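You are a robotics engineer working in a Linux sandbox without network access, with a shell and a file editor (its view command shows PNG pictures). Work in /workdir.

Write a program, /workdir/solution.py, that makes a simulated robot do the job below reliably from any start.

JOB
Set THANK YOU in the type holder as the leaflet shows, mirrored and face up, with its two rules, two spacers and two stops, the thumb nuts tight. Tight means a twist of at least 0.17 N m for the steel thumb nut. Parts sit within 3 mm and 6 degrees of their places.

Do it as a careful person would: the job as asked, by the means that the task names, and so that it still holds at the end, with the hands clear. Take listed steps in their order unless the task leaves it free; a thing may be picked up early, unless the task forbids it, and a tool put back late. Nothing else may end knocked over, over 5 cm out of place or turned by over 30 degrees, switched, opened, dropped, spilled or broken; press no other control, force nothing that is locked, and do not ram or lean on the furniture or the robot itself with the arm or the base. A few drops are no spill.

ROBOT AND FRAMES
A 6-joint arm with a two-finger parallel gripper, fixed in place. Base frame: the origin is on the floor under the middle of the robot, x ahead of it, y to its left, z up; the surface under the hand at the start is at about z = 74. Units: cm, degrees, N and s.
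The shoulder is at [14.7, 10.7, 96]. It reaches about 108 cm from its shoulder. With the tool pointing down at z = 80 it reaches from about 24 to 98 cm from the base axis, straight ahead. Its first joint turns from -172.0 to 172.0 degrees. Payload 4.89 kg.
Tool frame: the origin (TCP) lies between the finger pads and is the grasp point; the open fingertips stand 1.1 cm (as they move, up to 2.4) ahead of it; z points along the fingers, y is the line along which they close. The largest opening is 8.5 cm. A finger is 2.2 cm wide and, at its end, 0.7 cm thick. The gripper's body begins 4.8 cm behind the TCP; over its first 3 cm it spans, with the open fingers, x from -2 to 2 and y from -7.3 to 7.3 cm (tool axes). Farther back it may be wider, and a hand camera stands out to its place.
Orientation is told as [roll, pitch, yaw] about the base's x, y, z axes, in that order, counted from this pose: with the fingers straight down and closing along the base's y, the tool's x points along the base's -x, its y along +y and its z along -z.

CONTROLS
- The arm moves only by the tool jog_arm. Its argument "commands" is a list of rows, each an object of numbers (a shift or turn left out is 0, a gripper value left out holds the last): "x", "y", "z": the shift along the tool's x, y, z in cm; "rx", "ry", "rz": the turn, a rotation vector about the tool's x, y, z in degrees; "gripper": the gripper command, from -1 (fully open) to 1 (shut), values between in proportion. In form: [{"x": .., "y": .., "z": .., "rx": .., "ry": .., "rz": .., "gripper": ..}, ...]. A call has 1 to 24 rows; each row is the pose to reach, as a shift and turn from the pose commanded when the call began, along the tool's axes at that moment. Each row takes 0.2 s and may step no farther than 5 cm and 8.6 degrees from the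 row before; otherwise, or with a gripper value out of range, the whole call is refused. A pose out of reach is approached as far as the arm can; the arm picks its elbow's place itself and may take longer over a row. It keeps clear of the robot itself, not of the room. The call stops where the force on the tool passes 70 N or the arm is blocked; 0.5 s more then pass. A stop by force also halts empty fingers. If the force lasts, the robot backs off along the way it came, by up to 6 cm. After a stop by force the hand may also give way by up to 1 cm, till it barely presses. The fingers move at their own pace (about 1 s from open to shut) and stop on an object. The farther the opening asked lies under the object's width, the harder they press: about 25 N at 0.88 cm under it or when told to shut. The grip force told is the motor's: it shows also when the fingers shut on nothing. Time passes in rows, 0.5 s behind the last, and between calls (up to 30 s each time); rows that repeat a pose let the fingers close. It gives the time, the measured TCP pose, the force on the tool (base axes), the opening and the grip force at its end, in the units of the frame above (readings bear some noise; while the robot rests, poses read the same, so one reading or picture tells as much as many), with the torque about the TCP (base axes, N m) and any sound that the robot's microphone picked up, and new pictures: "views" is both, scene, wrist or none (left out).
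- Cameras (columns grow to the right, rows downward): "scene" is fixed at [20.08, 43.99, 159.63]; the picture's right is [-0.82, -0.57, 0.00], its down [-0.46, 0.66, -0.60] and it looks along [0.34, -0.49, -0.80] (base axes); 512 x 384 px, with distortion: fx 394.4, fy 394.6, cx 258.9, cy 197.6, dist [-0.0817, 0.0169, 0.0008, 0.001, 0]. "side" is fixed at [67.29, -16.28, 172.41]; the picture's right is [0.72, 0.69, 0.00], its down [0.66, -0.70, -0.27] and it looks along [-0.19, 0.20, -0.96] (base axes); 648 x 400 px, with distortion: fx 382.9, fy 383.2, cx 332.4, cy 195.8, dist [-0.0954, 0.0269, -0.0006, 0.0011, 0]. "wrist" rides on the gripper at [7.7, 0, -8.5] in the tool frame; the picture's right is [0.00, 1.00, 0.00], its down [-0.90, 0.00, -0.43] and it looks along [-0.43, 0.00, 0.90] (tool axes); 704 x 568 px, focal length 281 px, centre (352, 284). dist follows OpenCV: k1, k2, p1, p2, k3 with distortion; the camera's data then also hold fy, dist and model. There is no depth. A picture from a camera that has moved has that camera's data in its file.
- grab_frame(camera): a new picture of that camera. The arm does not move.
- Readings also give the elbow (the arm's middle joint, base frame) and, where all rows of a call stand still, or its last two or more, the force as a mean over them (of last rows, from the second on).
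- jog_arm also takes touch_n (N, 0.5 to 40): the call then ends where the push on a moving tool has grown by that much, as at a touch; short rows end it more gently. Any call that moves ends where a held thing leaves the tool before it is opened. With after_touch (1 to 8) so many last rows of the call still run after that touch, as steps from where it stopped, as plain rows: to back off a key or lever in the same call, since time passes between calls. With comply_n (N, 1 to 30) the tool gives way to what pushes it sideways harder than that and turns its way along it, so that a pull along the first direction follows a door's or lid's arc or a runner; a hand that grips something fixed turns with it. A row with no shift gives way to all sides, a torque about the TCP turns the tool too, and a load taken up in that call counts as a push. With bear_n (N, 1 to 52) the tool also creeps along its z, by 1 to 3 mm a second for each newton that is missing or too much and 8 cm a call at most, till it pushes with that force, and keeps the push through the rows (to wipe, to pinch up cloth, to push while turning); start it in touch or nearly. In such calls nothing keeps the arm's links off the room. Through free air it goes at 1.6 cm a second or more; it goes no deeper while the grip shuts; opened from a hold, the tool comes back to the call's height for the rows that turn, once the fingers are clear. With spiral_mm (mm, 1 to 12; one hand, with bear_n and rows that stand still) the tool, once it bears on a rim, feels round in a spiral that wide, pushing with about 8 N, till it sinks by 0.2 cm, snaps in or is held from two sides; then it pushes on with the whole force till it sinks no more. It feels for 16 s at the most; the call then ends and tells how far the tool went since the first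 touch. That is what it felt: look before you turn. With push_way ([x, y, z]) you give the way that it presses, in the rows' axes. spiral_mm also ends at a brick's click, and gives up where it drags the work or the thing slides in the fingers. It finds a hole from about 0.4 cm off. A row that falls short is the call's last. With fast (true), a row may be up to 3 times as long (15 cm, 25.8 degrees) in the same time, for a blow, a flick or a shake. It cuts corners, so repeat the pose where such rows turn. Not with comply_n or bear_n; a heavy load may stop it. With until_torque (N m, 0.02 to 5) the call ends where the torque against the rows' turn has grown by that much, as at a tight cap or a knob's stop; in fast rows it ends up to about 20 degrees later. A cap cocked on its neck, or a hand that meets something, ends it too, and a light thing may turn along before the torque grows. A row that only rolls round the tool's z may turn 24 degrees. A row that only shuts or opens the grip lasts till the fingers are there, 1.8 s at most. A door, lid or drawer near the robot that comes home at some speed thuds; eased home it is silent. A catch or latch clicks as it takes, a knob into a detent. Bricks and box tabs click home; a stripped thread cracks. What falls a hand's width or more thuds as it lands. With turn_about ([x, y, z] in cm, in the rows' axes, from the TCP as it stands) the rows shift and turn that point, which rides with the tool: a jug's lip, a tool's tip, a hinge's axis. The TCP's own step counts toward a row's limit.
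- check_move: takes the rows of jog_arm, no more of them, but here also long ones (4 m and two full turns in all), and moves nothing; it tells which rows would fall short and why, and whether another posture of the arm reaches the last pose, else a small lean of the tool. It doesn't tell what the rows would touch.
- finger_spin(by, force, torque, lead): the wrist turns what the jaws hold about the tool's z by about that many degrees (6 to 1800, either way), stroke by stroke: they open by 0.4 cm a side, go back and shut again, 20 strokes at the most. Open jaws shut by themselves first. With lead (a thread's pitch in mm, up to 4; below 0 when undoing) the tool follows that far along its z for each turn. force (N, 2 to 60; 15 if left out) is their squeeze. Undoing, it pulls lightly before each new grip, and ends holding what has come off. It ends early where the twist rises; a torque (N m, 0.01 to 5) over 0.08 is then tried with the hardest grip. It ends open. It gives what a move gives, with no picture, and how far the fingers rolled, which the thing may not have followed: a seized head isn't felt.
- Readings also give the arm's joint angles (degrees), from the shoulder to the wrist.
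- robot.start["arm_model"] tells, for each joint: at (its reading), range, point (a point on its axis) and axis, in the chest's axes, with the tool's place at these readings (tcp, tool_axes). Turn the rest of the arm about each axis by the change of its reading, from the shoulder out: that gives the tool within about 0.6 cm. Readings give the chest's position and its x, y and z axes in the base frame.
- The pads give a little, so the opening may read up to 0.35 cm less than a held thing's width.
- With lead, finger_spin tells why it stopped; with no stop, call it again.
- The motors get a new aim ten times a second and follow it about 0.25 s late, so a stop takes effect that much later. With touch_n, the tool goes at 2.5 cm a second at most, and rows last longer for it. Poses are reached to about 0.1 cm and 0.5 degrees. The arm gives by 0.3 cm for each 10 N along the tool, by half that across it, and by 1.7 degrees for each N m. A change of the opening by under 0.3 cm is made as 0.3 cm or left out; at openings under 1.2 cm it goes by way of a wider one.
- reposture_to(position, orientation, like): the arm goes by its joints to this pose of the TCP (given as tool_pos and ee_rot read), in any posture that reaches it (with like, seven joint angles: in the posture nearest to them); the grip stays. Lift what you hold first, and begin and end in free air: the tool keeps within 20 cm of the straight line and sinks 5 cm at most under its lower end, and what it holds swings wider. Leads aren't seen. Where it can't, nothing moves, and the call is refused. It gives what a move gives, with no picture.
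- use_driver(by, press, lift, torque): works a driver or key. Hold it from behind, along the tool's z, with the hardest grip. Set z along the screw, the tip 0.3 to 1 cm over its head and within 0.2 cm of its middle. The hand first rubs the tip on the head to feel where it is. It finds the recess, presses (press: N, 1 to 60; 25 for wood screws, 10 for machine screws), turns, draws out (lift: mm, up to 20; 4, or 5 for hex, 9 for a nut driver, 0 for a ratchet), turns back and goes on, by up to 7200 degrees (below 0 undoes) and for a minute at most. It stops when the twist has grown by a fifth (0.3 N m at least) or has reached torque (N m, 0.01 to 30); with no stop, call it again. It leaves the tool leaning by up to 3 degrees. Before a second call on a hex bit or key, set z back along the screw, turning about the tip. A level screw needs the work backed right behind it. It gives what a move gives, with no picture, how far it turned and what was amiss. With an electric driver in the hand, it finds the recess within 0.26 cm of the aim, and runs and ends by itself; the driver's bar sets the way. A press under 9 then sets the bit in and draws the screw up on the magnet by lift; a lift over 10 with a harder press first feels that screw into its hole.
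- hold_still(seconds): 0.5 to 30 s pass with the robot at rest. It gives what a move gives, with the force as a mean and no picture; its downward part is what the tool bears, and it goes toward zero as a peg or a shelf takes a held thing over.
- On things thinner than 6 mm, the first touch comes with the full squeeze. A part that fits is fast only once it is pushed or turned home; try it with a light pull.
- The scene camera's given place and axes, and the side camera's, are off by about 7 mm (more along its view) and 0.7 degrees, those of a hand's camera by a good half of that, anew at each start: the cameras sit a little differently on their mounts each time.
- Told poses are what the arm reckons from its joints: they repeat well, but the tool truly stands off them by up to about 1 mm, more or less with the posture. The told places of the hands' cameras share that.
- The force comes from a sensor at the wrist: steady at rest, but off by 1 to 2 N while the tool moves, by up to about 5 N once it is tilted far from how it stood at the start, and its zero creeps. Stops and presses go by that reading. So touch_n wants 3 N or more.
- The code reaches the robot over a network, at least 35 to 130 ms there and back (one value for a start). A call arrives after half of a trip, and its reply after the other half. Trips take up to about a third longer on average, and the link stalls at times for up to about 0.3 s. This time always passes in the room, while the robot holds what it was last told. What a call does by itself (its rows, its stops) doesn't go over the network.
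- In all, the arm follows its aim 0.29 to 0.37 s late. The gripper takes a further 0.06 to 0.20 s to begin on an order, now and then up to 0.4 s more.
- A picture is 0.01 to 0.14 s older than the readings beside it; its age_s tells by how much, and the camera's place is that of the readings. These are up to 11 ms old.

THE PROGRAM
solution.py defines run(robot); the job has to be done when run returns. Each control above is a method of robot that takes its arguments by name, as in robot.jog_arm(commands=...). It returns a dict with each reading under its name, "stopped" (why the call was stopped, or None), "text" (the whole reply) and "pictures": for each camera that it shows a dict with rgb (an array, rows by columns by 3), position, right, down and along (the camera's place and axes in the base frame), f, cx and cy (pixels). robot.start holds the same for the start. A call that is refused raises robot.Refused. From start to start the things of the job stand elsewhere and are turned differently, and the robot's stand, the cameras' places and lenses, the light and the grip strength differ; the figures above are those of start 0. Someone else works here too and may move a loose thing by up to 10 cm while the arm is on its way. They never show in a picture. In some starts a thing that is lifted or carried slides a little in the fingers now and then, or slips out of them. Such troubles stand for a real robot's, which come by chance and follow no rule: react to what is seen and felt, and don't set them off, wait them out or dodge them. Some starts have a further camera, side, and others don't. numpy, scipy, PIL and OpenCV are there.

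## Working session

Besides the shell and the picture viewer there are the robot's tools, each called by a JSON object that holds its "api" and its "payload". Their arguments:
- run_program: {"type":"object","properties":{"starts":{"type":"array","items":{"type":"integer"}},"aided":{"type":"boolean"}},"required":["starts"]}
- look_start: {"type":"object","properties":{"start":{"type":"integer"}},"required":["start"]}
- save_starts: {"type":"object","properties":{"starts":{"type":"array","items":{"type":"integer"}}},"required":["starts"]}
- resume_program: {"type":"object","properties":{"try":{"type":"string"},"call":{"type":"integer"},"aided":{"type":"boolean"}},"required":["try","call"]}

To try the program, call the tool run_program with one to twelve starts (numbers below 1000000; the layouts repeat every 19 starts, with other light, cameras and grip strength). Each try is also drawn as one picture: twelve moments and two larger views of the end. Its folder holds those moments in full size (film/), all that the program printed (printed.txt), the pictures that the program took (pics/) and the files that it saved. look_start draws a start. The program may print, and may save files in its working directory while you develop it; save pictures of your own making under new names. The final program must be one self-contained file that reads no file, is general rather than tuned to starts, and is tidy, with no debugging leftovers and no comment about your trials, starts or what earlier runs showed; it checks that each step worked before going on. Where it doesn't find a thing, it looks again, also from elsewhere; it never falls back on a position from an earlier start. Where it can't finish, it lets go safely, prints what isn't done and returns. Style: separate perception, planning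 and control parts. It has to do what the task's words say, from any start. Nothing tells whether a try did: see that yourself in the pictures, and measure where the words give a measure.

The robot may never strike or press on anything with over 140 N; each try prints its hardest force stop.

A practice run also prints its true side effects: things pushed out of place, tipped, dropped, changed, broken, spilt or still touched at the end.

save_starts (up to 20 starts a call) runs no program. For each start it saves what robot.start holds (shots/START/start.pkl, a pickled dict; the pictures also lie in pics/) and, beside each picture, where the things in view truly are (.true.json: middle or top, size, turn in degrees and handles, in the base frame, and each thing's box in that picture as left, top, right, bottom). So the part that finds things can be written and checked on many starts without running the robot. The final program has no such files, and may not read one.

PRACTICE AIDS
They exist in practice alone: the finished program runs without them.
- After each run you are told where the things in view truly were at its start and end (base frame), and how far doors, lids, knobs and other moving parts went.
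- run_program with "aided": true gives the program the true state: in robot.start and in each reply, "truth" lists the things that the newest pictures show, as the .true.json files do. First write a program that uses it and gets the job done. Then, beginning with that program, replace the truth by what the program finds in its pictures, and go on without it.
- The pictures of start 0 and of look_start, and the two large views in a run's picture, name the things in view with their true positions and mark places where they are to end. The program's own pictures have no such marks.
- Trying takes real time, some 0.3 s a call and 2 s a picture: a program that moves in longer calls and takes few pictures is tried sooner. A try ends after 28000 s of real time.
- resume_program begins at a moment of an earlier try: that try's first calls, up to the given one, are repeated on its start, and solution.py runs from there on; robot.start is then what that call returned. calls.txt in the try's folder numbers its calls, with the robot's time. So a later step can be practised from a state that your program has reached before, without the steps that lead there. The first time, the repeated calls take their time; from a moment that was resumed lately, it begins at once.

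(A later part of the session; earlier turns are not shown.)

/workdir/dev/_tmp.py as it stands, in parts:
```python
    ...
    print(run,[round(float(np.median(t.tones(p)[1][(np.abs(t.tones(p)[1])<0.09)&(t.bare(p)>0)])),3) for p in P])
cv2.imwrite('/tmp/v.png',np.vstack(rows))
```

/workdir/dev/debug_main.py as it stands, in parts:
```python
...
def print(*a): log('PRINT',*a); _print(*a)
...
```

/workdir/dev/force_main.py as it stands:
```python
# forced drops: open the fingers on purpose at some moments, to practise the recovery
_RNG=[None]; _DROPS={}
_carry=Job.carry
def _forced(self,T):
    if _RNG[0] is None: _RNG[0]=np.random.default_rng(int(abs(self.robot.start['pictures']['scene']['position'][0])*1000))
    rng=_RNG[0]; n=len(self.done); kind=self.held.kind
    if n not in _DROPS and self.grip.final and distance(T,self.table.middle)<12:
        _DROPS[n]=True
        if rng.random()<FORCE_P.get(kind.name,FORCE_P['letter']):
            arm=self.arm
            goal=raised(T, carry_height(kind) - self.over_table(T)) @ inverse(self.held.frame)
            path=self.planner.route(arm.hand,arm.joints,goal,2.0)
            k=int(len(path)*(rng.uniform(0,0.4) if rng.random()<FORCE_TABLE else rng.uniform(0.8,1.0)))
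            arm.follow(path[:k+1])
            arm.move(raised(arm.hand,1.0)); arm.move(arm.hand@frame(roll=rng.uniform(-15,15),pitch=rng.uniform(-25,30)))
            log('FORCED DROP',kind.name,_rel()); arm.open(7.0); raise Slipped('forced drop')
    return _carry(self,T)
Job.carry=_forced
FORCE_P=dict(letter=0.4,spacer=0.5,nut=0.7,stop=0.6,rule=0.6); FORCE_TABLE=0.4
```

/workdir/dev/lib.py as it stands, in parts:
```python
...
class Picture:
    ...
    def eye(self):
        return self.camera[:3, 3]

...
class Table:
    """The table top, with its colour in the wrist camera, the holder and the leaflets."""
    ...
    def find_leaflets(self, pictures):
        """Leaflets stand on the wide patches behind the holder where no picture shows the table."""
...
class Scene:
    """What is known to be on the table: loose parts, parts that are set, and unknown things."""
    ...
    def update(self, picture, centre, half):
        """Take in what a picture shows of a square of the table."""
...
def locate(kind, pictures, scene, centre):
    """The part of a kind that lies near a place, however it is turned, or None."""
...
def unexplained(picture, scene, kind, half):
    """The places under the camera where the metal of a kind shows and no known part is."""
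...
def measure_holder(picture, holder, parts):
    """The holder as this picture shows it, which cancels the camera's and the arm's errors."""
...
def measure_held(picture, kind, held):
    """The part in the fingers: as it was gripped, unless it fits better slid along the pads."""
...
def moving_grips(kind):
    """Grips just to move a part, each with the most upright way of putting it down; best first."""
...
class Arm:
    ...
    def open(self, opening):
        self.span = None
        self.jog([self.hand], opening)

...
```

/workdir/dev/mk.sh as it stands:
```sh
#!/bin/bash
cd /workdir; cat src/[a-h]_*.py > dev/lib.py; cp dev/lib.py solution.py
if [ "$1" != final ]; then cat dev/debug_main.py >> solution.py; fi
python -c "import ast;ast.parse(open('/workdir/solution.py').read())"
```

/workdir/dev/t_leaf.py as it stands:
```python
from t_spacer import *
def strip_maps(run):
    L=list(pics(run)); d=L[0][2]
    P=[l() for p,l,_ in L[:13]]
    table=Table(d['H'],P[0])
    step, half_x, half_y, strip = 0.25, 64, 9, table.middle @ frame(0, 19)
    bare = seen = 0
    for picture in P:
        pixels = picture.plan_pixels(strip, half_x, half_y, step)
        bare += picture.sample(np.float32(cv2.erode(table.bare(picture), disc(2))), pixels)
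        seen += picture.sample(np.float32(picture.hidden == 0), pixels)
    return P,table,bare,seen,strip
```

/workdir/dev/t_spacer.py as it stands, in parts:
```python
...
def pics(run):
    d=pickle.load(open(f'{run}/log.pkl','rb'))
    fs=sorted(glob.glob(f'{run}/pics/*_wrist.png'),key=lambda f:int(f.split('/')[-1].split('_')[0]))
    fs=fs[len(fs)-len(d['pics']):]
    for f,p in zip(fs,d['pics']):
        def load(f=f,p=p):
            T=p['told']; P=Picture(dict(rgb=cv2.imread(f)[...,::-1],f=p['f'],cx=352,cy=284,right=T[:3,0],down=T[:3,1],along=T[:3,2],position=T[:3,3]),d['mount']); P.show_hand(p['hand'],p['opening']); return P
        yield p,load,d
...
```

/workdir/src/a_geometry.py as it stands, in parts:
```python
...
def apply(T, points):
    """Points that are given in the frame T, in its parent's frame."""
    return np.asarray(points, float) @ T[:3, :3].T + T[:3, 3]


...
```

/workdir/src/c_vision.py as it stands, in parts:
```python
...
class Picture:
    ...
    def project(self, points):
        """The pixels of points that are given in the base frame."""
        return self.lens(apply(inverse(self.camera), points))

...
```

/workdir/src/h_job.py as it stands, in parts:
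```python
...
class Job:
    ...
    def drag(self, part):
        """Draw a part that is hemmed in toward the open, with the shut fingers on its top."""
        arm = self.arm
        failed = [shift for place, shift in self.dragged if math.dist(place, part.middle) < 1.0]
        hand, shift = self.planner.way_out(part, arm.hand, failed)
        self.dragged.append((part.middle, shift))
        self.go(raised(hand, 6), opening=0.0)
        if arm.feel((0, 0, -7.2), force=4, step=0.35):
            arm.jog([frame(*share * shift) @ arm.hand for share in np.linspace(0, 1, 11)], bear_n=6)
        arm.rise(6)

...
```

```bash
cd /workdir; cat > dev/lint.py <<'E'
import ast,re,sys,builtins,symtable
src=open('/workdir/solution.py').read(); tree=ast.parse(src)
words=re.findall(r'[A-Za-z_]\w*',src)
from collections import Counter
uses=Counter()
for n in ast.walk(tree):
    if isinstance(n,ast.Name) and isinstance(n.ctx,ast.Load): uses[n.id]+=1
    if isinstance(n,ast.Attribute) and isinstance(n.ctx,ast.Load): uses[n.attr]+=1
for n in ast.walk(tree):
    if isinstance(n,(ast.FunctionDef,ast.ClassDef)) and not uses[n.name] and not n.name.startswith('__'): print('unused def',n.name)
    if isinstance(n,ast.Attribute) and isinstance(n.ctx,ast.Store) and not uses[n.attr]: print('unused attr',n.attr)
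    if isinstance(n,(ast.Import,ast.ImportFrom)):
        for a in n.names:
            if not uses[a.asname or a.name]: print('unused import',a.name)
    if isinstance(n,ast.FunctionDef):
        loads={m.id for m in ast.walk(n) if isinstance(m,ast.Name) and isinstance(m.ctx,ast.Load)}
        for m in ast.walk(n):
            if isinstance(m,ast.Name) and isinstance(m.ctx,ast.Store) and m.id not in loads and m.id!='_': print('unused local',n.name,m.id)
        for a in n.args.args:
            if a.arg not in loads and a.arg!='self': print('unused arg',n.name,a.arg)
top=symtable.symtable(src,'s','exec'); G={s.get_name() for s in top.get_symbols() if s.is_assigned() or s.is_imported() or s.is_namespace()}
for g in G:
    if not uses[g] and g!='run': print('unused global',g)
def walk(t):
    for s in t.get_symbols():
        if s.is_global() and s.get_name() not in G and not hasattr(builtins,s.get_name()): print('UNDEFINED',t.get_name(),s.get_name())
        if t.get_type()=='function' and s.is_local() and s.get_name() in G: print('shadows',t.get_name(),s.get_name())
    for c in t.get_children(): walk(c)
walk(top)
names=[n.name for n in tree.body if isinstance(n,(ast.FunctionDef,ast.ClassDef))]
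print('dups',[k for k,v in Counter(names).items() if v>1])
print('no doc',[n.name for n in ast.walk(tree) if isinstance(n,(ast.FunctionDef,ast.ClassDef)) and not ast.get_docstring(n) and not n.name.startswith('__')])
E
python dev/lint.py; dev/r <<'E'
from t_leaf import *
import lib,lib_old,time
run='/workdir/runs/026_start11'
L=list(pics(run)); d=L[0][2]; P=[l() for p,l,_ in L[:13]]
res=[]
for M in (lib_old,lib):
    t=M.Table(d['H'],P[0]); t.find_leaflets(P); s=M.Scene(t)
    for p in P[:1]+P[5:]: s.update(p,p.eye[:2],26)
    a=np.array([q.frame for q in s.loose]); s.loose=[]
    Q=[L[i][1]() for i in range(155,160)]
    r=M.locate(M.RULE,Q,s,np.array([66.8,3.6])); u=M.unexplained(Q[0],s,M.RULE,18)
    g=[np.array([x.hand for x in M.moving_grips(k)]) for k in (M.NUT,M.STOP,M.RULE,M.SPACER)]
    h=M.measure_held(L[154][1](),M.RULE,L[154][0]['held'][1]); hh=M.measure_holder(L[154][1](),d['H'],[])
    res.append([a,r.frame,np.array(u),h.frame,hh]+g)
print([float(np.abs(a-b).max()) if a.size else None for a,b in zip(*res)])
E
```

```text
unused def run
shadows turned matrix
shadows centred_box length
shadows line length
shadows outline length
UNDEFINED top self
UNDEFINED top box
UNDEFINED top inside
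UNDEFINED top x0
UNDEFINED top x1
UNDEFINED top y0
UNDEFINED top y1
UNDEFINED top _
UNDEFINED top z
shadows type_kind name
shadows type_kind length
shadows genexpr k
shadows metal name
shadows backed_off length
shadows spot_holder name
shadows drag share
shadows pick name
dups []
no doc ['inverse', 'yaw_of', 'tilt_of', 'raised', 'centred_box', 'arc', 'gripper_boxes', 'hand_boxes', 'disc', 'rectangle', '_add', 'visible_from', 'box', 'middle', 'half', 'solid', 'middle', 'eye', 'moved', '_paint', 'middle', 'z', 'fixtures', 'on_holder', 'fitted', 'note_clutter', 'forget', 'moved', 'moved', 'best', 'radius', 'hover', '_read', '_call', 'move', 'rise', 'open', 'grab', 'held_frame', 'lift', 'misfit', 'gone', 'crowding', 'rank', 'upright', 'before_leaflets', 'free']
[0.0, 0.0, 0.0, 8.64872617967194e-11, 0.0, 0.0, 5.4755736691000685, 7.887887293509985, 0.0]
```

```bash
cd /workdir; sed -i 's/\[frame(\*share \* shift) @ arm.hand for share in np.linspace(0, 1, 11)\]/[frame(*i * shift \/ 10) @ arm.hand for i in range(11)]/' src/h_job.py; grep -n "bear_n" src/h_job.py; bash dev/mk.sh; cat dev/force_main.py >> solution.py
```

```text
178:            arm.jog([frame(*i * shift / 10) @ arm.hand for i in range(11)], bear_n=6)
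```

{"api": "run_program", "payload": {"starts": [16,11,23,29,30,31,32,33]}}

```text
start 16: the program ran to its end; ended at 1634 s after 715 calls; force stops 0; side effects: none; picture: runs/028_start16/film.png
truly, at the start (base frame, cm): brass letter t middle [65.1, -2.2, 75.2], turned 104.0 degrees; brass letter h middle [78.4, 2.8, 75.2], turned 41.0 degrees; brass letter a middle [57.8, 28.0, 75.2], turned 42.0 degrees; brass letter n middle [40.9, 22.2, 75.2], turned -95.0 degrees; brass letter k middle [76.2, 42.3, 75.2], turned -80.0 degrees; blank spacer middle [53.7, 4.1, 75.0], turned 59.0 degrees; brass letter y middle [76.3, 32.0, 75.2], turned 58.0 degrees; brass letter o middle [78.3, 10.2, 75.2], turned -90.0 degrees; brass letter u middle [73.2, 37.6, 75.2], turned -76.0 degrees; blank spacer middle [78.9, -7.6, 75.0], turned -99.0 degrees; brass rule middle [77.8, -18.4, 75.2], turned 133.0 degrees; line stop middle [51.6, 15.5, 75.0], turned -119.0 degrees; brass rule middle [45.3, -3.7, 75.2], turned -131.0 degrees; line stop middle [60.7, -21.9, 75.0], turned -98.0 degrees; steel thumb nut middle [87.1, -16.9, 74.6], turned -88.0 degrees; steel thumb nut middle [53.2, -10.7, 74.6], turned 6.0 degrees
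truly, at the end (base frame, cm): brass letter t middle [69.3, 4.3, 75.8], turned -90.0 degrees; brass letter h middle [69.3, 6.2, 75.8], turned 90.0 degrees; brass letter a middle [69.3, 8.3, 75.8], turned -90.0 degrees; brass letter n middle [69.3, 10.5, 75.8], turned -90.0 degrees; brass letter k middle [69.3, 12.5, 75.8], turned -90.0 degrees; blank spacer middle [64.7, 4.4, 75.6], turned 109.0 degrees; brass letter y middle [64.7, 6.3, 75.8], turned -90.0 degrees; brass letter o middle [64.7, 8.5, 75.8], turned 90.0 degrees; brass letter u middle [64.7, 10.5, 75.8], turned -90.0 degrees; blank spacer middle [64.7, 12.5, 75.6], turned -90.0 degrees; brass rule middle [60.8, 8.4, 75.8], turned 90.0 degrees; line stop middle [69.3, 16.4, 75.6], turned -90.0 degrees; brass rule middle [73.2, 8.4, 75.8], turned -90.0 degrees; line stop middle [64.7, 16.5, 75.6], turned -90.0 degrees; steel thumb nut middle [64.7, 18.3, 76.1], turned 165.0 degrees; steel thumb nut middle [69.3, 18.3, 76.1], turned -3.0 degrees
T of line 1: forced drop
A of line 1: forced drop
K of line 1: forced drop
K of line 1: the part slipped out of the fingers
K of line 1: the part slipped out of the fingers
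K of line 1: the fingers missed the K
K of line 1: the part slipped out of the fingers
spacer of line 2: forced drop
O of line 2: forced drop
U of line 2: forced drop
nut of line 2: the part slipped out of the fingers
nut of line 2: forced drop
nut of line 2: the fingers missed the nut
nut of line 2: the fingers missed the nut
rule of line 2: forced drop
THANK YOU is set.

start 11: the program ran to its end; ended at 1476 s after 818 calls; force stops 0; side effects: none; picture: runs/028_start11/film.png
truly, at the start (base frame, cm): brass letter t middle [68.3, 23.3, 75.2], turned -67.0 degrees; brass letter h middle [82.1, 20.8, 75.2], turned 69.0 degrees; brass letter a middle [57.3, 12.3, 75.2], turned 41.0 degrees; brass letter n middle [58.9, 6.1, 75.2], turned 48.0 degrees; brass letter k middle [64.0, 29.7, 75.2], turned 101.0 degrees; blank spacer middle [49.1, 8.1, 75.0], turned -161.0 degrees; brass letter y middle [50.1, 18.5, 75.2], turned -81.0 degrees; brass letter o middle [65.8, -9.4, 75.2], turned -131.0 degrees; brass letter u middle [59.4, 21.4, 75.2], turned -32.0 degrees; blank spacer middle [61.1, -4.8, 75.0], turned 114.0 degrees; brass rule middle [56.2, -21.7, 75.2], turned 103.0 degrees; line stop middle [85.3, -28.7, 75.0], turned 161.0 degrees; brass rule middle [81.0, -8.8, 75.2], turned 59.0 degrees; line stop middle [91.2, -21.8, 75.0], turned 117.0 degrees; steel thumb nut middle [60.6, 1.0, 74.6], turned -77.0 degrees; steel thumb nut middle [83.5, 12.0, 74.6], turned -71.0 degrees
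truly, at the end (base frame, cm): brass letter t middle [74.3, -0.7, 75.8], turned -90.0 degrees; brass letter h middle [74.3, 1.2, 75.8], turned 90.0 degrees; brass letter a middle [74.3, 3.3, 75.8], turned -90.0 degrees; brass letter n middle [74.3, 5.5, 75.8], turned 90.0 degrees; brass letter k middle [74.3, 7.5, 75.8], turned -90.0 degrees; blank spacer middle [69.7, 7.6, 75.6], turned -90.0 degrees; brass letter y middle [69.7, 1.4, 75.8], turned -90.0 degrees; brass letter o middle [69.8, 3.5, 76.2], turned -90.0 degrees; brass letter u middle [69.4, 5.8, 77.3], turned -97.0 degrees; blank spacer middle [69.7, -0.6, 75.6], turned -90.0 degrees; brass rule middle [56.2, -21.7, 75.2], turned 103.0 degrees; line stop middle [69.7, 11.6, 75.6], turned -90.0 degrees; brass rule middle [81.0, -8.8, 75.2], turned 59.0 degrees; line stop middle [74.3, 11.5, 75.6], turned -90.0 degrees; steel thumb nut middle [60.6, 1.0, 74.6], turned -77.0 degrees; steel thumb nut middle [74.9, 12.2, 76.6], turned -114.0 degrees
T of line 1: forced drop
H of line 1: forced drop
spacer of line 2: forced drop
O of line 2: forced drop
U of line 2: the part slipped out of the fingers
spacer of line 2: forced drop
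spacer of line 2: the part slipped out of the fingers
stop of line 1: forced drop
nut of line 1: forced drop
nut of line 1: the fingers cannot get at the nut
nut of line 1: the fingers cannot get at the nut
nut of line 1: the fingers cannot get at the nut
nut of line 1: the fingers missed the nut
nut of line 1: the fingers missed the nut
nut of line 1: the nut could not be grasped where it lay
nut of line 1: the fingers missed the nut
nut of line 1: the fingers missed the nut
nut of line 1: the fingers missed the nut
nut of line 1: the fingers missed the nut
nut of line 1: the fingers missed the nut
nut of line 1: the nut could not be grasped where it lay
nut of line 1: the fingers cannot get at the nut
Stopped (Trouble): the nut of line 1 could not be set
Not done: nut of line 1; nut of line 2; rule of line 1; rule of line 2

start 23: the program ran to its end; ended at 1381 s after 622 calls; force stops 0; side effects: none; picture: runs/028_start23/film.png
truly, at the start (base frame, cm): brass letter t middle [54.1, 23.2, 75.2], turned -159.0 degrees; brass letter h middle [57.2, 32.7, 75.2], turned 155.0 degrees; brass letter a middle [82.1, 9.3, 75.2], turned -74.0 degrees; brass letter n middle [71.4, 46.9, 75.2], turned -97.0 degrees; brass letter k middle [60.6, 21.8, 75.2], turned 43.0 degrees; blank spacer middle [60.9, 2.2, 75.0], turned -149.0 degrees; brass letter y middle [68.9, 33.7, 75.2], turned 73.0 degrees; brass letter o middle [69.5, 21.6, 75.2], turned -136.0 degrees; brass letter u middle [82.6, 17.8, 75.2], turned -161.0 degrees; blank spacer middle [72.4, -7.6, 75.0], turned 20.0 degrees; brass rule middle [46.0, -1.7, 75.2], turned -121.0 degrees; line stop middle [78.4, -13.4, 75.0], turned 105.0 degrees; brass rule middle [67.1, -21.3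, 75.2], turned -42.0 degrees; line stop middle [86.5, -27.6, 75.0], turned 65.0 degrees; steel thumb nut middle [61.4, -6.1, 74.6], turned -172.0 degrees; steel thumb nut middle [77.3, -25.8, 74.6], turned -80.0 degrees
truly, at the end (base frame, cm): brass letter t middle [74.3, -0.7, 75.8], turned -90.0 degrees; brass letter h middle [74.3, 1.2, 75.8], turned 90.0 degrees; brass letter a middle [74.3, 3.3, 75.8], turned -90.0 degrees; brass letter n middle [74.3, 5.5, 75.8], turned -90.0 degrees; brass letter k middle [74.3, 7.5, 75.8], turned -90.0 degrees; blank spacer middle [69.7, -0.6, 75.6], turned 90.0 degrees; brass letter y middle [69.7, 1.4, 75.8], turned -90.0 degrees; brass letter o middle [69.7, 3.5, 75.8], turned -90.0 degrees; brass letter u middle [69.7, 5.5, 75.8], turned -90.0 degrees; blank spacer middle [69.7, 7.4, 75.6], turned -90.0 degrees; brass rule middle [78.2, 3.4, 75.8], turned -90.0 degrees; line stop middle [74.3, 11.5, 75.6], turned -90.0 degrees; brass rule middle [65.7, 3.4, 75.8], turned -90.0 degrees; line stop middle [69.7, 11.5, 75.6], turned -90.0 degrees; steel thumb nut middle [74.3, 13.3, 76.1], turned -67.0 degrees; steel thumb nut middle [69.7, 13.3, 76.1], turned -52.0 degrees
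T of line 1: forced drop
N of line 1: forced drop
spacer of line 2: forced drop
stop of line 2: forced drop
nut of line 1: forced drop
nut of line 2: forced drop
nut of line 2: the fingers missed the nut
THANK YOU is set.

start 29: the program ran to its end; ended at 1222 s after 691 calls; force stops 0; side effects: none; picture: runs/028_start29/film.png
truly, at the start (base frame, cm): brass letter t middle [67.1, 13.1, 75.2], turned 18.0 degrees; brass letter h middle [60.8, -12.9, 75.2], turned -113.0 degrees; brass letter a middle [57.2, 39.1, 75.2], turned 136.0 degrees; brass letter n middle [59.4, 17.8, 75.2], turned 11.0 degrees; brass letter k middle [38.1, 23.6, 75.2], turned -19.0 degrees; blank spacer middle [56.8, -22.4, 75.0], turned 153.0 degrees; brass letter y middle [65.9, 27.0, 75.2], turned -163.0 degrees; brass letter o middle [50.5, 18.3, 75.2], turned 118.0 degrees; brass letter u middle [73.3, 5.9, 75.2], turned -63.0 degrees; blank spacer middle [51.2, -10.1, 75.0], turned -32.0 degrees; brass rule middle [76.1, -25.0, 75.2], turned 151.0 degrees; line stop middle [72.6, 12.3, 75.0], turned 90.0 degrees; brass rule middle [38.2, -18.6, 75.2], turned -56.0 degrees; line stop middle [46.7, 6.7, 75.0], turned -92.0 degrees; steel thumb nut middle [70.1, -36.8, 74.6], turned 29.0 degrees; steel thumb nut middle [51.8, -19.0, 74.6], turned 38.0 degrees
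truly, at the end (base frame, cm): brass letter t middle [64.3, -5.7, 75.8], turned -90.0 degrees; brass letter h middle [64.3, -3.8, 75.8], turned -90.0 degrees; brass letter a middle [64.3, -1.7, 75.8], turned -90.0 degrees; brass letter n middle [64.3, 0.5, 75.8], turned -90.0 degrees; brass letter k middle [64.3, 2.5, 75.8], turned -90.0 degrees; blank spacer middle [61.6, -3.2, 77.5], turned 0.0 degrees; brass letter y middle [59.7, -3.6, 75.8], turned -90.0 degrees; brass letter o middle [59.7, -1.5, 75.8], turned -90.0 degrees; brass letter u middle [59.7, 0.6, 75.8], turned -90.0 degrees; blank spacer middle [59.7, -5.6, 75.6], turned -90.0 degrees; brass rule middle [76.1, -25.0, 75.2], turned 151.0 degrees; line stop middle [72.6, 12.3, 75.0], turned 90.0 degrees; brass rule middle [38.2, -18.6, 75.2], turned -56.0 degrees; line stop middle [46.7, 6.7, 75.0], turned -92.0 degrees; steel thumb nut middle [70.1, -36.8, 74.6], turned 29.0 degrees; steel thumb nut middle [51.8, -19.0, 74.6], turned 38.0 degrees
T of line 1: forced drop
H of line 1: forced drop
N of line 1: the part slipped out of the fingers
U of line 2: forced drop
spacer of line 2: forced drop
spacer of line 2: the spacer could not be grasped where it lay
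spacer of line 2: the fingers missed the spacer
spacer of line 2: the fingers missed the spacer
spacer of line 2: the fingers missed the spacer
spacer of line 2: the fingers missed the spacer
spacer of line 2: the fingers missed the spacer
spacer of line 2: the fingers missed the spacer
spacer of line 2: the fingers missed the spacer
spacer of line 2: the fingers missed the spacer
spacer of line 2: the fingers missed the spacer
spacer of line 2: the fingers missed the spacer
spacer of line 2: the fingers missed the spacer
spacer of line 2: the fingers missed the spacer
Stopped (Trouble): the spacer of line 2 could not be set
Not done: spacer of line 2; stop of line 1; stop of line 2; nut of line 1; nut of line 2; rule of line 1; rule of line 2

start 30: the program ran to its end; ended at 1654 s after 751 calls; force stops 0; side effects: none; picture: runs/028_start30/film.png
truly, at the start (base frame, cm): brass letter t middle [68.3, 23.3, 75.2], turned -67.0 degrees; brass letter h middle [82.1, 20.8, 75.2], turned 69.0 degrees; brass letter a middle [57.3, 12.3, 75.2], turned 41.0 degrees; brass letter n middle [58.9, 6.1, 75.2], turned 48.0 degrees; brass letter k middle [64.0, 29.7, 75.2], turned 101.0 degrees; blank spacer middle [49.1, 8.1, 75.0], turned -161.0 degrees; brass letter y middle [50.1, 18.5, 75.2], turned -81.0 degrees; brass letter o middle [65.8, -9.4, 75.2], turned -131.0 degrees; brass letter u middle [59.4, 21.4, 75.2], turned -32.0 degrees; blank spacer middle [61.1, -4.8, 75.0], turned 114.0 degrees; brass rule middle [56.2, -21.7, 75.2], turned 103.0 degrees; line stop middle [85.3, -28.7, 75.0], turned 161.0 degrees; brass rule middle [81.0, -8.8, 75.2], turned 59.0 degrees; line stop middle [91.2, -21.8, 75.0], turned 117.0 degrees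; steel thumb nut middle [60.6, 1.0, 74.6], turned -77.0 degrees; steel thumb nut middle [83.5, 12.0, 74.6], turned -71.0 degrees
truly, at the end (base frame, cm): brass letter t middle [74.3, -0.7, 75.8], turned -90.0 degrees; brass letter h middle [74.3, 1.2, 75.8], turned 90.0 degrees; brass letter a middle [74.3, 3.3, 75.8], turned -90.0 degrees; brass letter n middle [74.3, 5.5, 75.8], turned 90.0 degrees; brass letter k middle [74.3, 7.5, 75.8], turned -90.0 degrees; blank spacer middle [69.7, 7.5, 75.6], turned -90.0 degrees; brass letter y middle [69.7, 1.4, 75.8], turned -90.0 degrees; brass letter o middle [69.7, 3.5, 75.8], turned -90.0 degrees; brass letter u middle [69.7, 5.6, 75.8], turned -90.0 degrees; blank spacer middle [69.7, -0.6, 75.6], turned -90.0 degrees; brass rule middle [65.7, 3.5, 75.8], turned 90.0 degrees; line stop middle [69.7, 11.5, 75.6], turned -90.0 degrees; brass rule middle [78.2, 3.5, 75.8], turned -90.0 degrees; line stop middle [74.3, 11.5, 75.6], turned -90.0 degrees; steel thumb nut middle [69.7, 13.3, 76.1], turned 91.0 degrees; steel thumb nut middle [74.3, 13.3, 76.1], turned -162.0 degrees
T of line 1: forced drop
H of line 1: the part slipped out of the fingers
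K of line 1: the fingers missed the K
K of line 1: the part slipped out of the fingers
spacer of line 2: forced drop
stop of line 1: forced drop
stop of line 2: forced drop
nut of line 1: forced drop
nut of line 2: forced drop
nut of line 2: the part slipped out of the fingers
rule of line 1: forced drop
rule of line 2: the part slipped out of the fingers
rule of line 2: forced drop
THANK YOU is set.

start 31: the program ran to its end; ended at 1614 s after 679 calls; force stops 0; side effects: none; picture: runs/028_start31/film.png
truly, at the start (base frame, cm): brass letter t middle [54.0, 13.7, 75.2], turned -117.0 degrees; brass letter h middle [82.4, 41.4, 75.2], turned -168.0 degrees; brass letter a middle [61.5, 21.9, 75.2], turned 112.0 degrees; brass letter n middle [52.7, 20.6, 75.2], turned 29.0 degrees; brass letter k middle [55.1, 27.6, 75.2], turned -55.0 degrees; blank spacer middle [40.5, -9.2, 75.0], turned 107.0 degrees; brass letter y middle [76.5, 6.0, 75.2], turned -76.0 degrees; brass letter o middle [57.9, 40.5, 75.2], turned 65.0 degrees; brass letter u middle [73.1, 31.7, 75.2], turned -119.0 degrees; blank spacer middle [59.6, -25.4, 75.0], turned -71.0 degrees; brass rule middle [54.6, -11.5, 75.2], turned -85.0 degrees; line stop middle [76.8, -28.0, 75.0], turned 87.0 degrees; brass rule middle [43.3, 4.9, 75.2], turned 11.0 degrees; line stop middle [75.5, -10.4, 75.0], turned -48.0 degrees; steel thumb nut middle [68.0, -8.1, 74.6], turned -116.0 degrees; steel thumb nut middle [68.9, -19.9, 74.6], turned -107.0 degrees
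truly, at the end (base frame, cm): brass letter t middle [69.3, -0.7, 75.8], turned -89.0 degrees; brass letter h middle [69.3, 1.2, 75.8], turned 90.0 degrees; brass letter a middle [69.3, 3.4, 75.8], turned -90.0 degrees; brass letter n middle [69.3, 5.6, 75.8], turned 90.0 degrees; brass letter k middle [69.3, 7.6, 75.8], turned -90.0 degrees; blank spacer middle [64.7, -0.6, 75.6], turned 90.0 degrees; brass letter y middle [64.7, 1.4, 75.8], turned -90.0 degrees; brass letter o middle [64.7, 3.5, 75.8], turned 90.0 degrees; brass letter u middle [64.7, 5.5, 75.8], turned -90.0 degrees; blank spacer middle [64.7, 7.4, 75.6], turned -90.0 degrees; brass rule middle [73.3, 3.4, 75.8], turned -90.0 degrees; line stop middle [64.7, 11.5, 75.6], turned -90.0 degrees; brass rule middle [60.8, 3.5, 75.8], turned -90.0 degrees; line stop middle [69.3, 11.5, 75.6], turned -90.0 degrees; steel thumb nut middle [69.3, 13.3, 76.1], turned -74.0 degrees; steel thumb nut middle [64.7, 13.3, 76.1], turned 169.0 degrees
K of line 1: forced drop
U of line 2: forced drop
spacer of line 2: forced drop
stop of line 1: forced drop
stop of line 2: forced drop
nut of line 1: forced drop
rule of line 1: forced drop
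rule of line 1: the rule could not be grasped where it lay
rule of line 2: forced drop
THANK YOU is set.

start 32: the program ran to its end; ended at 1743 s after 791 calls; force stops 0; side effects: none; picture: runs/028_start32/film.png
truly, at the start (base frame, cm): brass letter t middle [78.8, 36.0, 75.2], turned 57.0 degrees; brass letter h middle [74.4, 30.6, 75.2], turned -113.0 degrees; brass letter a middle [52.0, 12.0, 75.2], turned 147.0 degrees; brass letter n middle [54.5, 21.9, 75.2], turned 81.0 degrees; brass letter k middle [60.8, 17.9, 75.2], turned 113.0 degrees; blank spacer middle [82.1, 11.9, 75.0], turned 64.0 degrees; brass letter y middle [87.7, 41.8, 75.2], turned 139.0 degrees; brass letter o middle [55.6, 2.9, 75.2], turned 148.0 degrees; brass letter u middle [81.1, 42.5, 75.2], turned 136.0 degrees; blank spacer middle [57.6, 9.3, 75.0], turned -132.0 degrees; brass rule middle [81.5, -11.1, 75.2], turned 93.0 degrees; line stop middle [91.9, -24.3, 75.0], turned 171.0 degrees; brass rule middle [70.5, -6.6, 75.2], turned -178.0 degrees; line stop middle [66.8, -11.9, 75.0], turned 14.0 degrees; steel thumb nut middle [56.7, -17.7, 74.6], turned -71.0 degrees; steel thumb nut middle [72.1, -22.5, 74.6], turned -2.0 degrees
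truly, at the end (base frame, cm): brass letter t middle [74.3, -0.7, 75.8], turned -90.0 degrees; brass letter h middle [74.3, 1.2, 75.8], turned 90.0 degrees; brass letter a middle [74.3, 3.3, 75.8], turned -90.0 degrees; brass letter n middle [74.3, 5.5, 75.8], turned 90.0 degrees; brass letter k middle [74.3, 7.5, 75.8], turned -90.0 degrees; blank spacer middle [69.7, -0.6, 75.6], turned 93.0 degrees; brass letter y middle [69.7, 1.3, 75.8], turned -90.0 degrees; brass letter o middle [69.7, 3.5, 75.8], turned 90.0 degrees; brass letter u middle [69.7, 5.5, 75.8], turned -90.0 degrees; blank spacer middle [69.7, 7.4, 75.6], turned -90.0 degrees; brass rule middle [65.7, 3.4, 75.8], turned 90.0 degrees; line stop middle [69.7, 11.5, 75.6], turned -90.0 degrees; brass rule middle [78.3, 3.4, 75.8], turned -90.0 degrees; line stop middle [74.3, 11.5, 75.6], turned -90.0 degrees; steel thumb nut middle [74.3, 13.3, 76.1], turned -81.0 degrees; steel thumb nut middle [69.7, 13.3, 76.1], turned 138.0 degrees
H of line 1: the fingers missed the H
spacer of line 2: forced drop
Y of line 2: forced drop
spacer of line 2: forced drop
stop of line 1: forced drop
stop of line 2: forced drop
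stop of line 2: the stop does not go in
nut of line 2: forced drop
nut of line 2: the fingers missed the nut
rule of line 1: forced drop
THANK YOU is set.

start 33: the program ran to its end; ended at 1378 s after 590 calls; force stops 0; side effects: none; picture: runs/028_start33/film.png
truly, at the start (base frame, cm): brass letter t middle [47.9, -9.1, 75.2], turned -60.0 degrees; brass letter h middle [47.9, 2.3, 75.2], turned -125.0 degrees; brass letter a middle [72.2, 17.5, 75.2], turned -91.0 degrees; brass letter n middle [54.9, -8.3, 75.2], turned -56.0 degrees; brass letter k middle [75.9, 28.2, 75.2], turned -54.0 degrees; blank spacer middle [71.9, -22.7, 75.0], turned -71.0 degrees; brass letter y middle [52.8, 5.8, 75.2], turned 126.0 degrees; brass letter o middle [76.7, 1.3, 75.2], turned -84.0 degrees; brass letter u middle [62.6, 9.3, 75.2], turned -106.0 degrees; blank spacer middle [64.8, -24.4, 75.0], turned 45.0 degrees; brass rule middle [61.4, -47.9, 75.2], turned 31.0 degrees; line stop middle [44.7, -24.9, 75.0], turned -169.0 degrees; brass rule middle [73.8, -32.4, 75.2], turned 25.0 degrees; line stop middle [56.6, -27.2, 75.0], turned -166.0 degrees; steel thumb nut middle [76.5, -17.7, 74.6], turned -154.0 degrees; steel thumb nut middle [87.3, -46.3, 74.6], turned 103.0 degrees
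truly, at the end (base frame, cm): brass letter t middle [69.3, -15.7, 75.8], turned -90.0 degrees; brass letter h middle [69.3, -13.8, 75.8], turned -90.0 degrees; brass letter a middle [69.3, -11.7, 75.8], turned -90.0 degrees; brass letter n middle [69.3, -9.5, 75.8], turned -90.0 degrees; brass letter k middle [69.3, -7.5, 75.8], turned -90.0 degrees; blank spacer middle [64.7, -15.6, 75.6], turned -90.0 degrees; brass letter y middle [64.7, -13.6, 75.8], turned -90.0 degrees; brass letter o middle [64.7, -11.5, 75.8], turned -90.0 degrees; brass letter u middle [64.7, -9.4, 75.8], turned -90.0 degrees; blank spacer middle [64.7, -7.5, 75.6], turned -12.0 degrees; brass rule middle [60.7, -11.5, 75.8], turned -90.0 degrees; line stop middle [64.7, -3.5, 75.6], turned -90.0 degrees; brass rule middle [73.3, -11.5, 75.8], turned -90.0 degrees; line stop middle [69.3, -3.5, 75.6], turned -90.0 degrees; steel thumb nut middle [69.3, -1.7, 76.1], turned 170.0 degrees; steel thumb nut middle [64.7, -1.7, 76.1], turned -32.0 degrees
T of line 1: forced drop
Y of line 2: forced drop
spacer of line 2: forced drop
stop of line 1: the part slipped out of the fingers
nut of line 1: forced drop
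nut of line 2: forced drop
rule of line 2: forced drop
THANK YOU is set.
```

```bash
cd /workdir; n=$(grep -n "FORCED DROP spacer" runs/028_start29/log.txt | tail -1 | cut -d: -f1); sed -n "$n,\$p" runs/028_start29/log.txt | grep -v " look " | head -42 | cut -c1-210 | sed 's/  */ /g'; echo; n=$(grep -n "FORCED DROP nut" runs/028_start11/log.txt | tail -1 | cut -d: -f1); sed -n "$n,\$p" runs/028_start11/log.txt | grep -v " look \| search " | head -62 | cut -c1-210 | sed 's/  */ /g'
```

```text
FORCED DROP spacer P[-5.817 -2.086 5.288 -2.6 -2.3 9. ]
PRINT spacer of line 2: forced drop
 locate spacer at [-6.187 -2.05 ] q0.78 mid [-11.987 -0.045 1.003] up [ 0.08 -0.157 0.984] world [61.927 5.35 74.965]
 search spacer q0.78 insp True [-11.987 -0.045 1.003]
 feel [ 0. 0. -7.2] 4 -> True H[-11.927 -0.072 3.988 0.1 0.1 0. ] F[-0.3, 0.0, 0.3]
 drag None H[-11.917 2.438 9.218 0. -0.3 0. ]
PRINT spacer of line 2: the spacer could not be grasped where it lay
 locate spacer at [-11.992 -2.198] q0.38 mid [-16.448 -2.428 4.114] up [-0.094 0.961 0.26 ] world [59.544 9.811 78.076]
 locate spacer at [-17.095 -4.388] q0.40 mid [-17.229 -4.728 1.654] up [0.039 0.998 0.041] world [57.245 10.592 75.616]
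 locate spacer at [-11.987 -0.045] q0.39 mid [-16.392 -1.888 4.297] up [0.176 0.95 0.257] world [60.084 9.755 78.26 ]
 search spacer q0.40 insp True [-17.229 -4.728 1.654]
 plan_grasp spacer q0.40 r15 [56.27 10.595 75.576 87.643 -2.244 89.875] -> hand [ 57.2 12.2 77.7 3. -37.7 -92. ] c1.4 span 1.95 final False open 3.6
 feel [ 0.14 -0. -3.5 ] 6 -> False H[-18.797 -4.802 3.728 2.9 -37.7 -2.3 ] F[-1.7, -0.2, -0.4]
 grip False 1.95 0.0 29.2
PRINT spacer of line 2: the fingers missed the spacer
 locate spacer at [-17.464 -6.272] q0.36 mid [-17.257 -5.503 1.122] up [ 0.087 -0.989 0.118] world [56.469 10.62 75.085]
 locate spacer at [-11.873 -2.348] q0.43 mid [-13.245 -2.244 2.294] up [0.008 0.159 0.987] world [59.728 6.608 76.256]
 search spacer q0.43 insp True [-13.245 -2.244 2.294]
 plan_grasp spacer q0.43 r15 [59.737 6.763 75.294 9.127 -0.45 -0.344] -> hand [ 59.7 6.6 78.6 0.5 -0.9 -90.4] c0.1 span 1.98 final False open 3.7
 feel [ 0.03 -0. -3.49] 6 -> False H[-13.227 -2.272 4.598 0.5 -1.1 -0.6 ] F[-0.1, -0.2, -0.7]
 grip False 1.98 0.0 28.9
PRINT spacer of line 2: the fingers missed the spacer
 locate spacer at [-17.279 -5.389] q0.44 mid [-17.237 -4.793 1.708] up [-0.033 -0.998 0.048] world [57.179 10.6 75.67 ]
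 locate spacer at [-4.259 -5.998] q0.24 mid [-5.045 -5.767 6.631] up [0.014 0.06 0.998] world [56.206 -1.592 80.593]
 locate spacer at [-13.245 -2.244] q0.36 mid [-16.19 -2.45 4.619] up [ 0.01 -0.982 0.191] world [59.522 9.553 78.581]
 search spacer q0.44 insp True [-17.237 -4.793 1.708]
 plan_grasp spacer q0.44 r15 [ 56.205 10.605 75.623 -87.226 1.87 -90.21 ] -> hand [ 57.1 12.2 77.7 3.5 -38.1 -92.5] c1.4 span 1.95 final False open 3.6
 feel [ 0.17 -0. -3.5 ] 6 -> False H[-18.827 -4.912 3.788 3. -37.9 -2.3 ] F[-1.7, -0.3, -0.4]
 grip False 1.95 0.0 28.7
PRINT spacer of line 2: the fingers missed the spacer
 locate spacer at [-17.424 -6.276] q0.42 mid [-17.268 -4.57 1.864] up [-0.06 0.023 0.998] world [57.402 10.631 75.826]
 locate spacer at [-11.819 -2.272] q0.46 mid [-13.21 -2.216 2.183] up [0.019 0.001 1. ] world [59.756 6.573 76.146]
 locate spacer at [-8.658 -5.955] q0.32 mid [-9.732 -5.689 5.867] up [-0.134 -0.01 0.991] world [56.283 3.095 79.829]
 search spacer q0.46 insp True [-13.21 -2.216 2.183]
 plan_grasp spacer q0.46 r15 [59.774 6.573 75.171 0.036 -1.077 -0.468] -> hand [ 59.7 6.6 78.5 1.1 0. -90.5] c0.0 span 1.98 final False open 3.7
 feel [ 0.07 -0. -3.5 ] 6 -> False H[-13.217 -2.202 4.478 1.3 0.2 -0.7 ] F[-0.5, -0.5, -0.4]
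 grip False 1.98 0.0 26.2
PRINT spacer of line 2: the fingers missed the spacer
 locate spacer at [-17.252 -5.448] q0.33 mid [-17.277 -4.355 1.997] up [-0.002 -0.01 1. ] world [57.617 10.64 75.959]
 locate spacer at [-7.083 -5.935] q0.37 mid [-9.289 -5.48 6.055] up [-0.177 0.006 0.984] world [56.492 2.652 80.018]
 locate spacer at [-2.958 -5.935] q0.34 mid [-5.783 -4.863 5.071] up [ 0.05 -0.009 0.999] world [57.109 -0.854 79.034]
 locate spacer at [-13.21 -2.216] q0.50 mid [-13.284 -2.106 1.813] up [ 0.107 -0.269 0.957] world [59.866 6.647 75.776]

FORCED DROP nut P[-14.48 2.377 5.303 1.6 -11.1 0.015]
PRINT nut of line 1: forced drop
 locate nut at [-17.138 -0.805] q0.36 mid [-16.642 1.314 7.123] up [-0. -0.972 -0.235] world [73.313 15.017 81.128]
 locate nut at [-9.132 -0.051] q0.65 mid [-8.92 -1.354 1.147] up [ 0. -0.997 -0.074] world [70.643 7.295 75.152]
PRINT nut of line 1: the fingers cannot get at the nut
 locate nut at [-6.989 -5.911] q0.43 mid [-6.273 -6.212 1.167] up [-0. -0.994 -0.111] world [65.785 4.649 75.173]
 locate nut at [-17.09 -5.285] q0.44 mid [-17.591 -3.91 0.435] up [ 0. -0.996 -0.095] world [68.089 15.967 74.44 ]
 locate nut at [-8.92 -1.354] q0.70 mid [-9.219 -1.709 1.467] up [-0. -1. -0.013] world [70.288 7.595 75.473]
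PRINT nut of line 1: the fingers cannot get at the nut
 locate nut at [-3.229 -5.967] q0.51 mid [-3.776 -6.22 0.667] up [ 0. -0.967 0.255] world [65.776 2.153 74.673]
 locate nut at [-17.12 -5.03] q0.44 mid [-17.295 -5.3 1.13 ] up [-0. -0.996 0.088] world [66.7 15.671 75.135]
 locate nut at [-9.219 -1.709] q0.77 mid [-6.506 0.281 0.907] up [ 0. -1. -0.002] world [72.278 4.881 74.912]
PRINT nut of line 1: the fingers cannot get at the nut
 locate nut at [-6.506 0.281] q0.59 mid [-6.876 0.316 4.986] up [-0. -1. 0.004] world [72.312 5.251 78.992]
 plan_grasp nut q0.59 r15 [ 71.662 5.248 78.989 -89.752 0. -89.731] -> hand [ 72.3 5.3 80.6 0.2 0. -89.7] c20.0 span 1.30 final False open 3.0
 feel [ 0.01 0. -3.39] 6 -> False H[-6.845 0.303 6.634 0.3 -0.1 0.215] F[0.6, 0.5, -0.5]
 grip False 1.3 0.0 28.6
PRINT nut of line 1: the fingers missed the nut
 locate nut at [-6.876 0.316] q0.58 mid [-9.107 0.317 5.06 ] up [ 0. -1. 0.01] world [72.314 7.482 79.065]
 plan_grasp nut q0.58 r15 [ 71.665 7.494 79.059 -89.425 -0. -91.017] -> hand [ 72.3 7.5 80.6 0.6 -0. -91. ] c20.0 span 1.30 final False open 3.0
 feel [ 0.03 -0. -3.48] 6 -> False H[-9.085 0.353 6.634 0.5 0.1 -1.485] F[0.2, 0.1, 0.1]
 grip False 1.3 0.0 28.3
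PRINT nut of line 1: the fingers missed the nut
 locate nut at [-17.084 -3.82 ] q0.40 mid [-17.373 -4.228 0.31 ] up [ 0. -0.996 0.093] world [67.771 15.749 74.315]
 locate nut at [-9.107 0.317] q0.51 mid [-9.187 0.051 1.937] up [-0. -0.997 -0.074] world [72.048 7.562 75.943]
 feel [ 0. 0. -7.2] 4 -> False H[-9.105 0.023 4.514 -0.1 0.1 -0.085] F[0.4, 0.4, 1.9]
 drag None H[-9.135 0.043 10.474 -0.1 0.1 -0.085]
PRINT nut of line 1: the nut could not be grasped where it lay
 locate nut at [-17.094 -3.834] q0.39 mid [-17.343 -4.695 0.598] up [ 0. -0.996 0.093] world [67.305 15.719 74.604]
 locate nut at [-9.187 0.051] q0.57 mid [-9.238 0.244 5.504] up [-0. -0.999 -0.047] world [72.242 7.613 79.509]
 plan_grasp nut q0.57 r15 [ 71.593 7.623 79.54 -92.7 0. -90.905] -> hand [ 72.3 7.6 81.1 -2.7 0. -90.9] c20.0 span 1.30 final False open 3.0
 feel [-0.16 0. -3.41] 6 -> False H[-9.215 0.293 7.124 -2.8 -0.1 -0.585] F[0.8, 0.1, -0.8]
 grip False 1.3 0.0 27.7
PRINT nut of line 1: the fingers missed the nut
 locate nut at [-17.097 -3.746] q0.40 mid [-17.264 -5.006 1.511] up [-0. -0.996 0.092] world [66.994 15.64 75.517]
 locate nut at [-9.238 0.244] q0.48 mid [-9.122 0.291 4.7 ] up [ 0. -0.997 0.075] world [72.288 7.497 78.705]
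 plan_grasp nut q0.48 r15 [ 72.936 7.496 78.657 -85.724 -0. 89.93 ] -> hand [ 70.4 7.5 79.6 0. -45.7 -0.1] c3.9 span 2.28 final False open 4.0
 feel [-0. 0. -3.45] 6 -> False H[ -9.135 -1.607 5.624 0.5 -45.8 89.215] F[0.6, 1.3, 1.9]
 grip False 2.28 0.0 26.6
PRINT nut of line 1: the fingers missed the nut
 locate nut at [-9.159 0.022] q0.49 mid [-9.766 0.225 5.723] up [-0. -1. 0.008] world [72.223 8.141 79.728]
 locate nut at [-17.059 -3.776] q0.36 mid [-17.554 -1.741 1.252] up [-0. -0.991 -0.13 ] world [70.259 15.93 75.257]
 plan_grasp nut q0.49 r15 [ 71.573 8.147 79.723 -89.537 0. -90.506] -> hand [ 72.2 8.1 81.3 0.5 0. -90.5] c20.0 span 1.30 final False open 3.0
 feel [ 0.03 -0. -3.48] 6 -> False H[-9.805 0.212 7.294 0. 0.1 -0.485] F[0.9, 0.4, -0.1]
 grip False 1.3 0.0 26.1
PRINT nut of line 1: the fingers missed the nut
 locate nut at [-9.09 -0.007] q0.50 mid [-9.249 0.283 5.862] up [-0. -0.999 -0.044] world [72.28 7.624 79.868]
 locate nut at [-17.098 -3.678] q0.37 mid [-17.349 -4.087 0.619] up [ 0. -0.996 0.092] world [67.912 15.725 74.625]
 plan_grasp nut q0.50 r15 [ 71.631 7.628 79.896 -92.514 0. -90.286] -> hand [ 72.3 7.6 81.4 -2.5 0. -90.3] c20.0 span 1.30 final False open 3.0
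 feel [-0.15 0. -3.49] 6 -> False H[-9.215 0.313 7.434 -2.4 -0.3 -0.185] F[0.6, 0.4, -0.4]
 grip False 1.3 0.0 28.5
PRINT nut of line 1: the fingers missed the nut
 locate nut at [-3.115 -5.927] q0.42 mid [-6.538 -6.075 4.101] up [-0. -0.995 0.101] world [65.922 4.915 78.106]
 locate nut at [-17.092 -3.726] q0.28 mid [-16.77 -2.703 0.494] up [ 0. -1. 0.006] world [69.296 15.146 74.5 ]
 locate nut at [-9.249 0.283] q0.50 mid [-10.45 0.253 4.741] up [ 0. -0.998 -0.062] world [72.25 8.825 78.746]
 plan_grasp nut q0.50 r15 [ 71.602 8.837 78.787 -93.553 -0. -91.04 ] -> hand [ 72.3 8.8 80.3 -3.6 -0. -91. ] c20.0 span 1.30 final False open 3.0
 feel [-0.22 0. -3.49] 6 -> False H[-10.475 0.372 6.264 -3.6 -0.1 -1.085] F[0.2, 0.5, -1.3]
 grip False 1.3 0.0 28.5
PRINT nut of line 1: the fingers missed the nut
 locate nut at [-9.17 0.022] q0.61 mid [-9.009 -1.574 1.544] up [-0. -0.995 0.102] world [70.423 7.385 75.55 ]
 feel [ 0. 0. -7.2] 4 -> True H[-8.965 -1.587 4.944 0.3 0.1 90.115] F[0.7, 0.6, -0.7]
 drag None H[-6.794 -2.157 10.754 0.1 -0.1 90.115]
```

```bash
cd /workdir; cat > dev/show.py <<'E'
import sys
from t_spacer import *
def show(items,out='/tmp/v.png',size=400):
    rows=[]
    for run,idx in items:
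        L=list(pics('/workdir/runs/'+run)); H=L[0][2]['H']; row=[]
        for i in idx:
            P=L[i][1](); c=P.project(apply(H,(-9,0,1.5))[None])[0]
            M=np.float32([[1.3,0,size/2-1.3*c[0]],[0,1.3,size/2-1.3*c[1]]])
            im=cv2.warpAffine(P.rgb,M,(size,size),flags=cv2.INTER_CUBIC); cv2.putText(im,str(i),(5,20),0,0.6,(255,0,0),2); row.append(im)
        rows.append(np.hstack(row))
    cv2.imwrite(out,np.vstack(rows)[...,::-1])
E
grep -A14 "FORCED DROP spacer" runs/028_start29/log.txt | tail -15 | grep look | tr '\n' ' '; grep -A12 "FORCED DROP nut" runs/028_start11/log.txt | grep look | tr '\n' ' '
```

```text
  look #79 t=598   look #80 t=600   look #81 t=603   look #82 t=606   look #83 t=608   look #84 t=636   look #85 t=638   look #86 t=640   look #120 t=913   look #121 t=915   look #122 t=917   look #123 t=920   look #124 t=922   look #125 t=929   look #126 t=931   look #127 t=935   look #128 t=937 
```

```bash
cd /workdir; dev/r <<'E'
from show import *
show([('028_start29',[79,80,82,84]),('028_start11',[120,121,122,124])])
E
```

```text
(no output)
```

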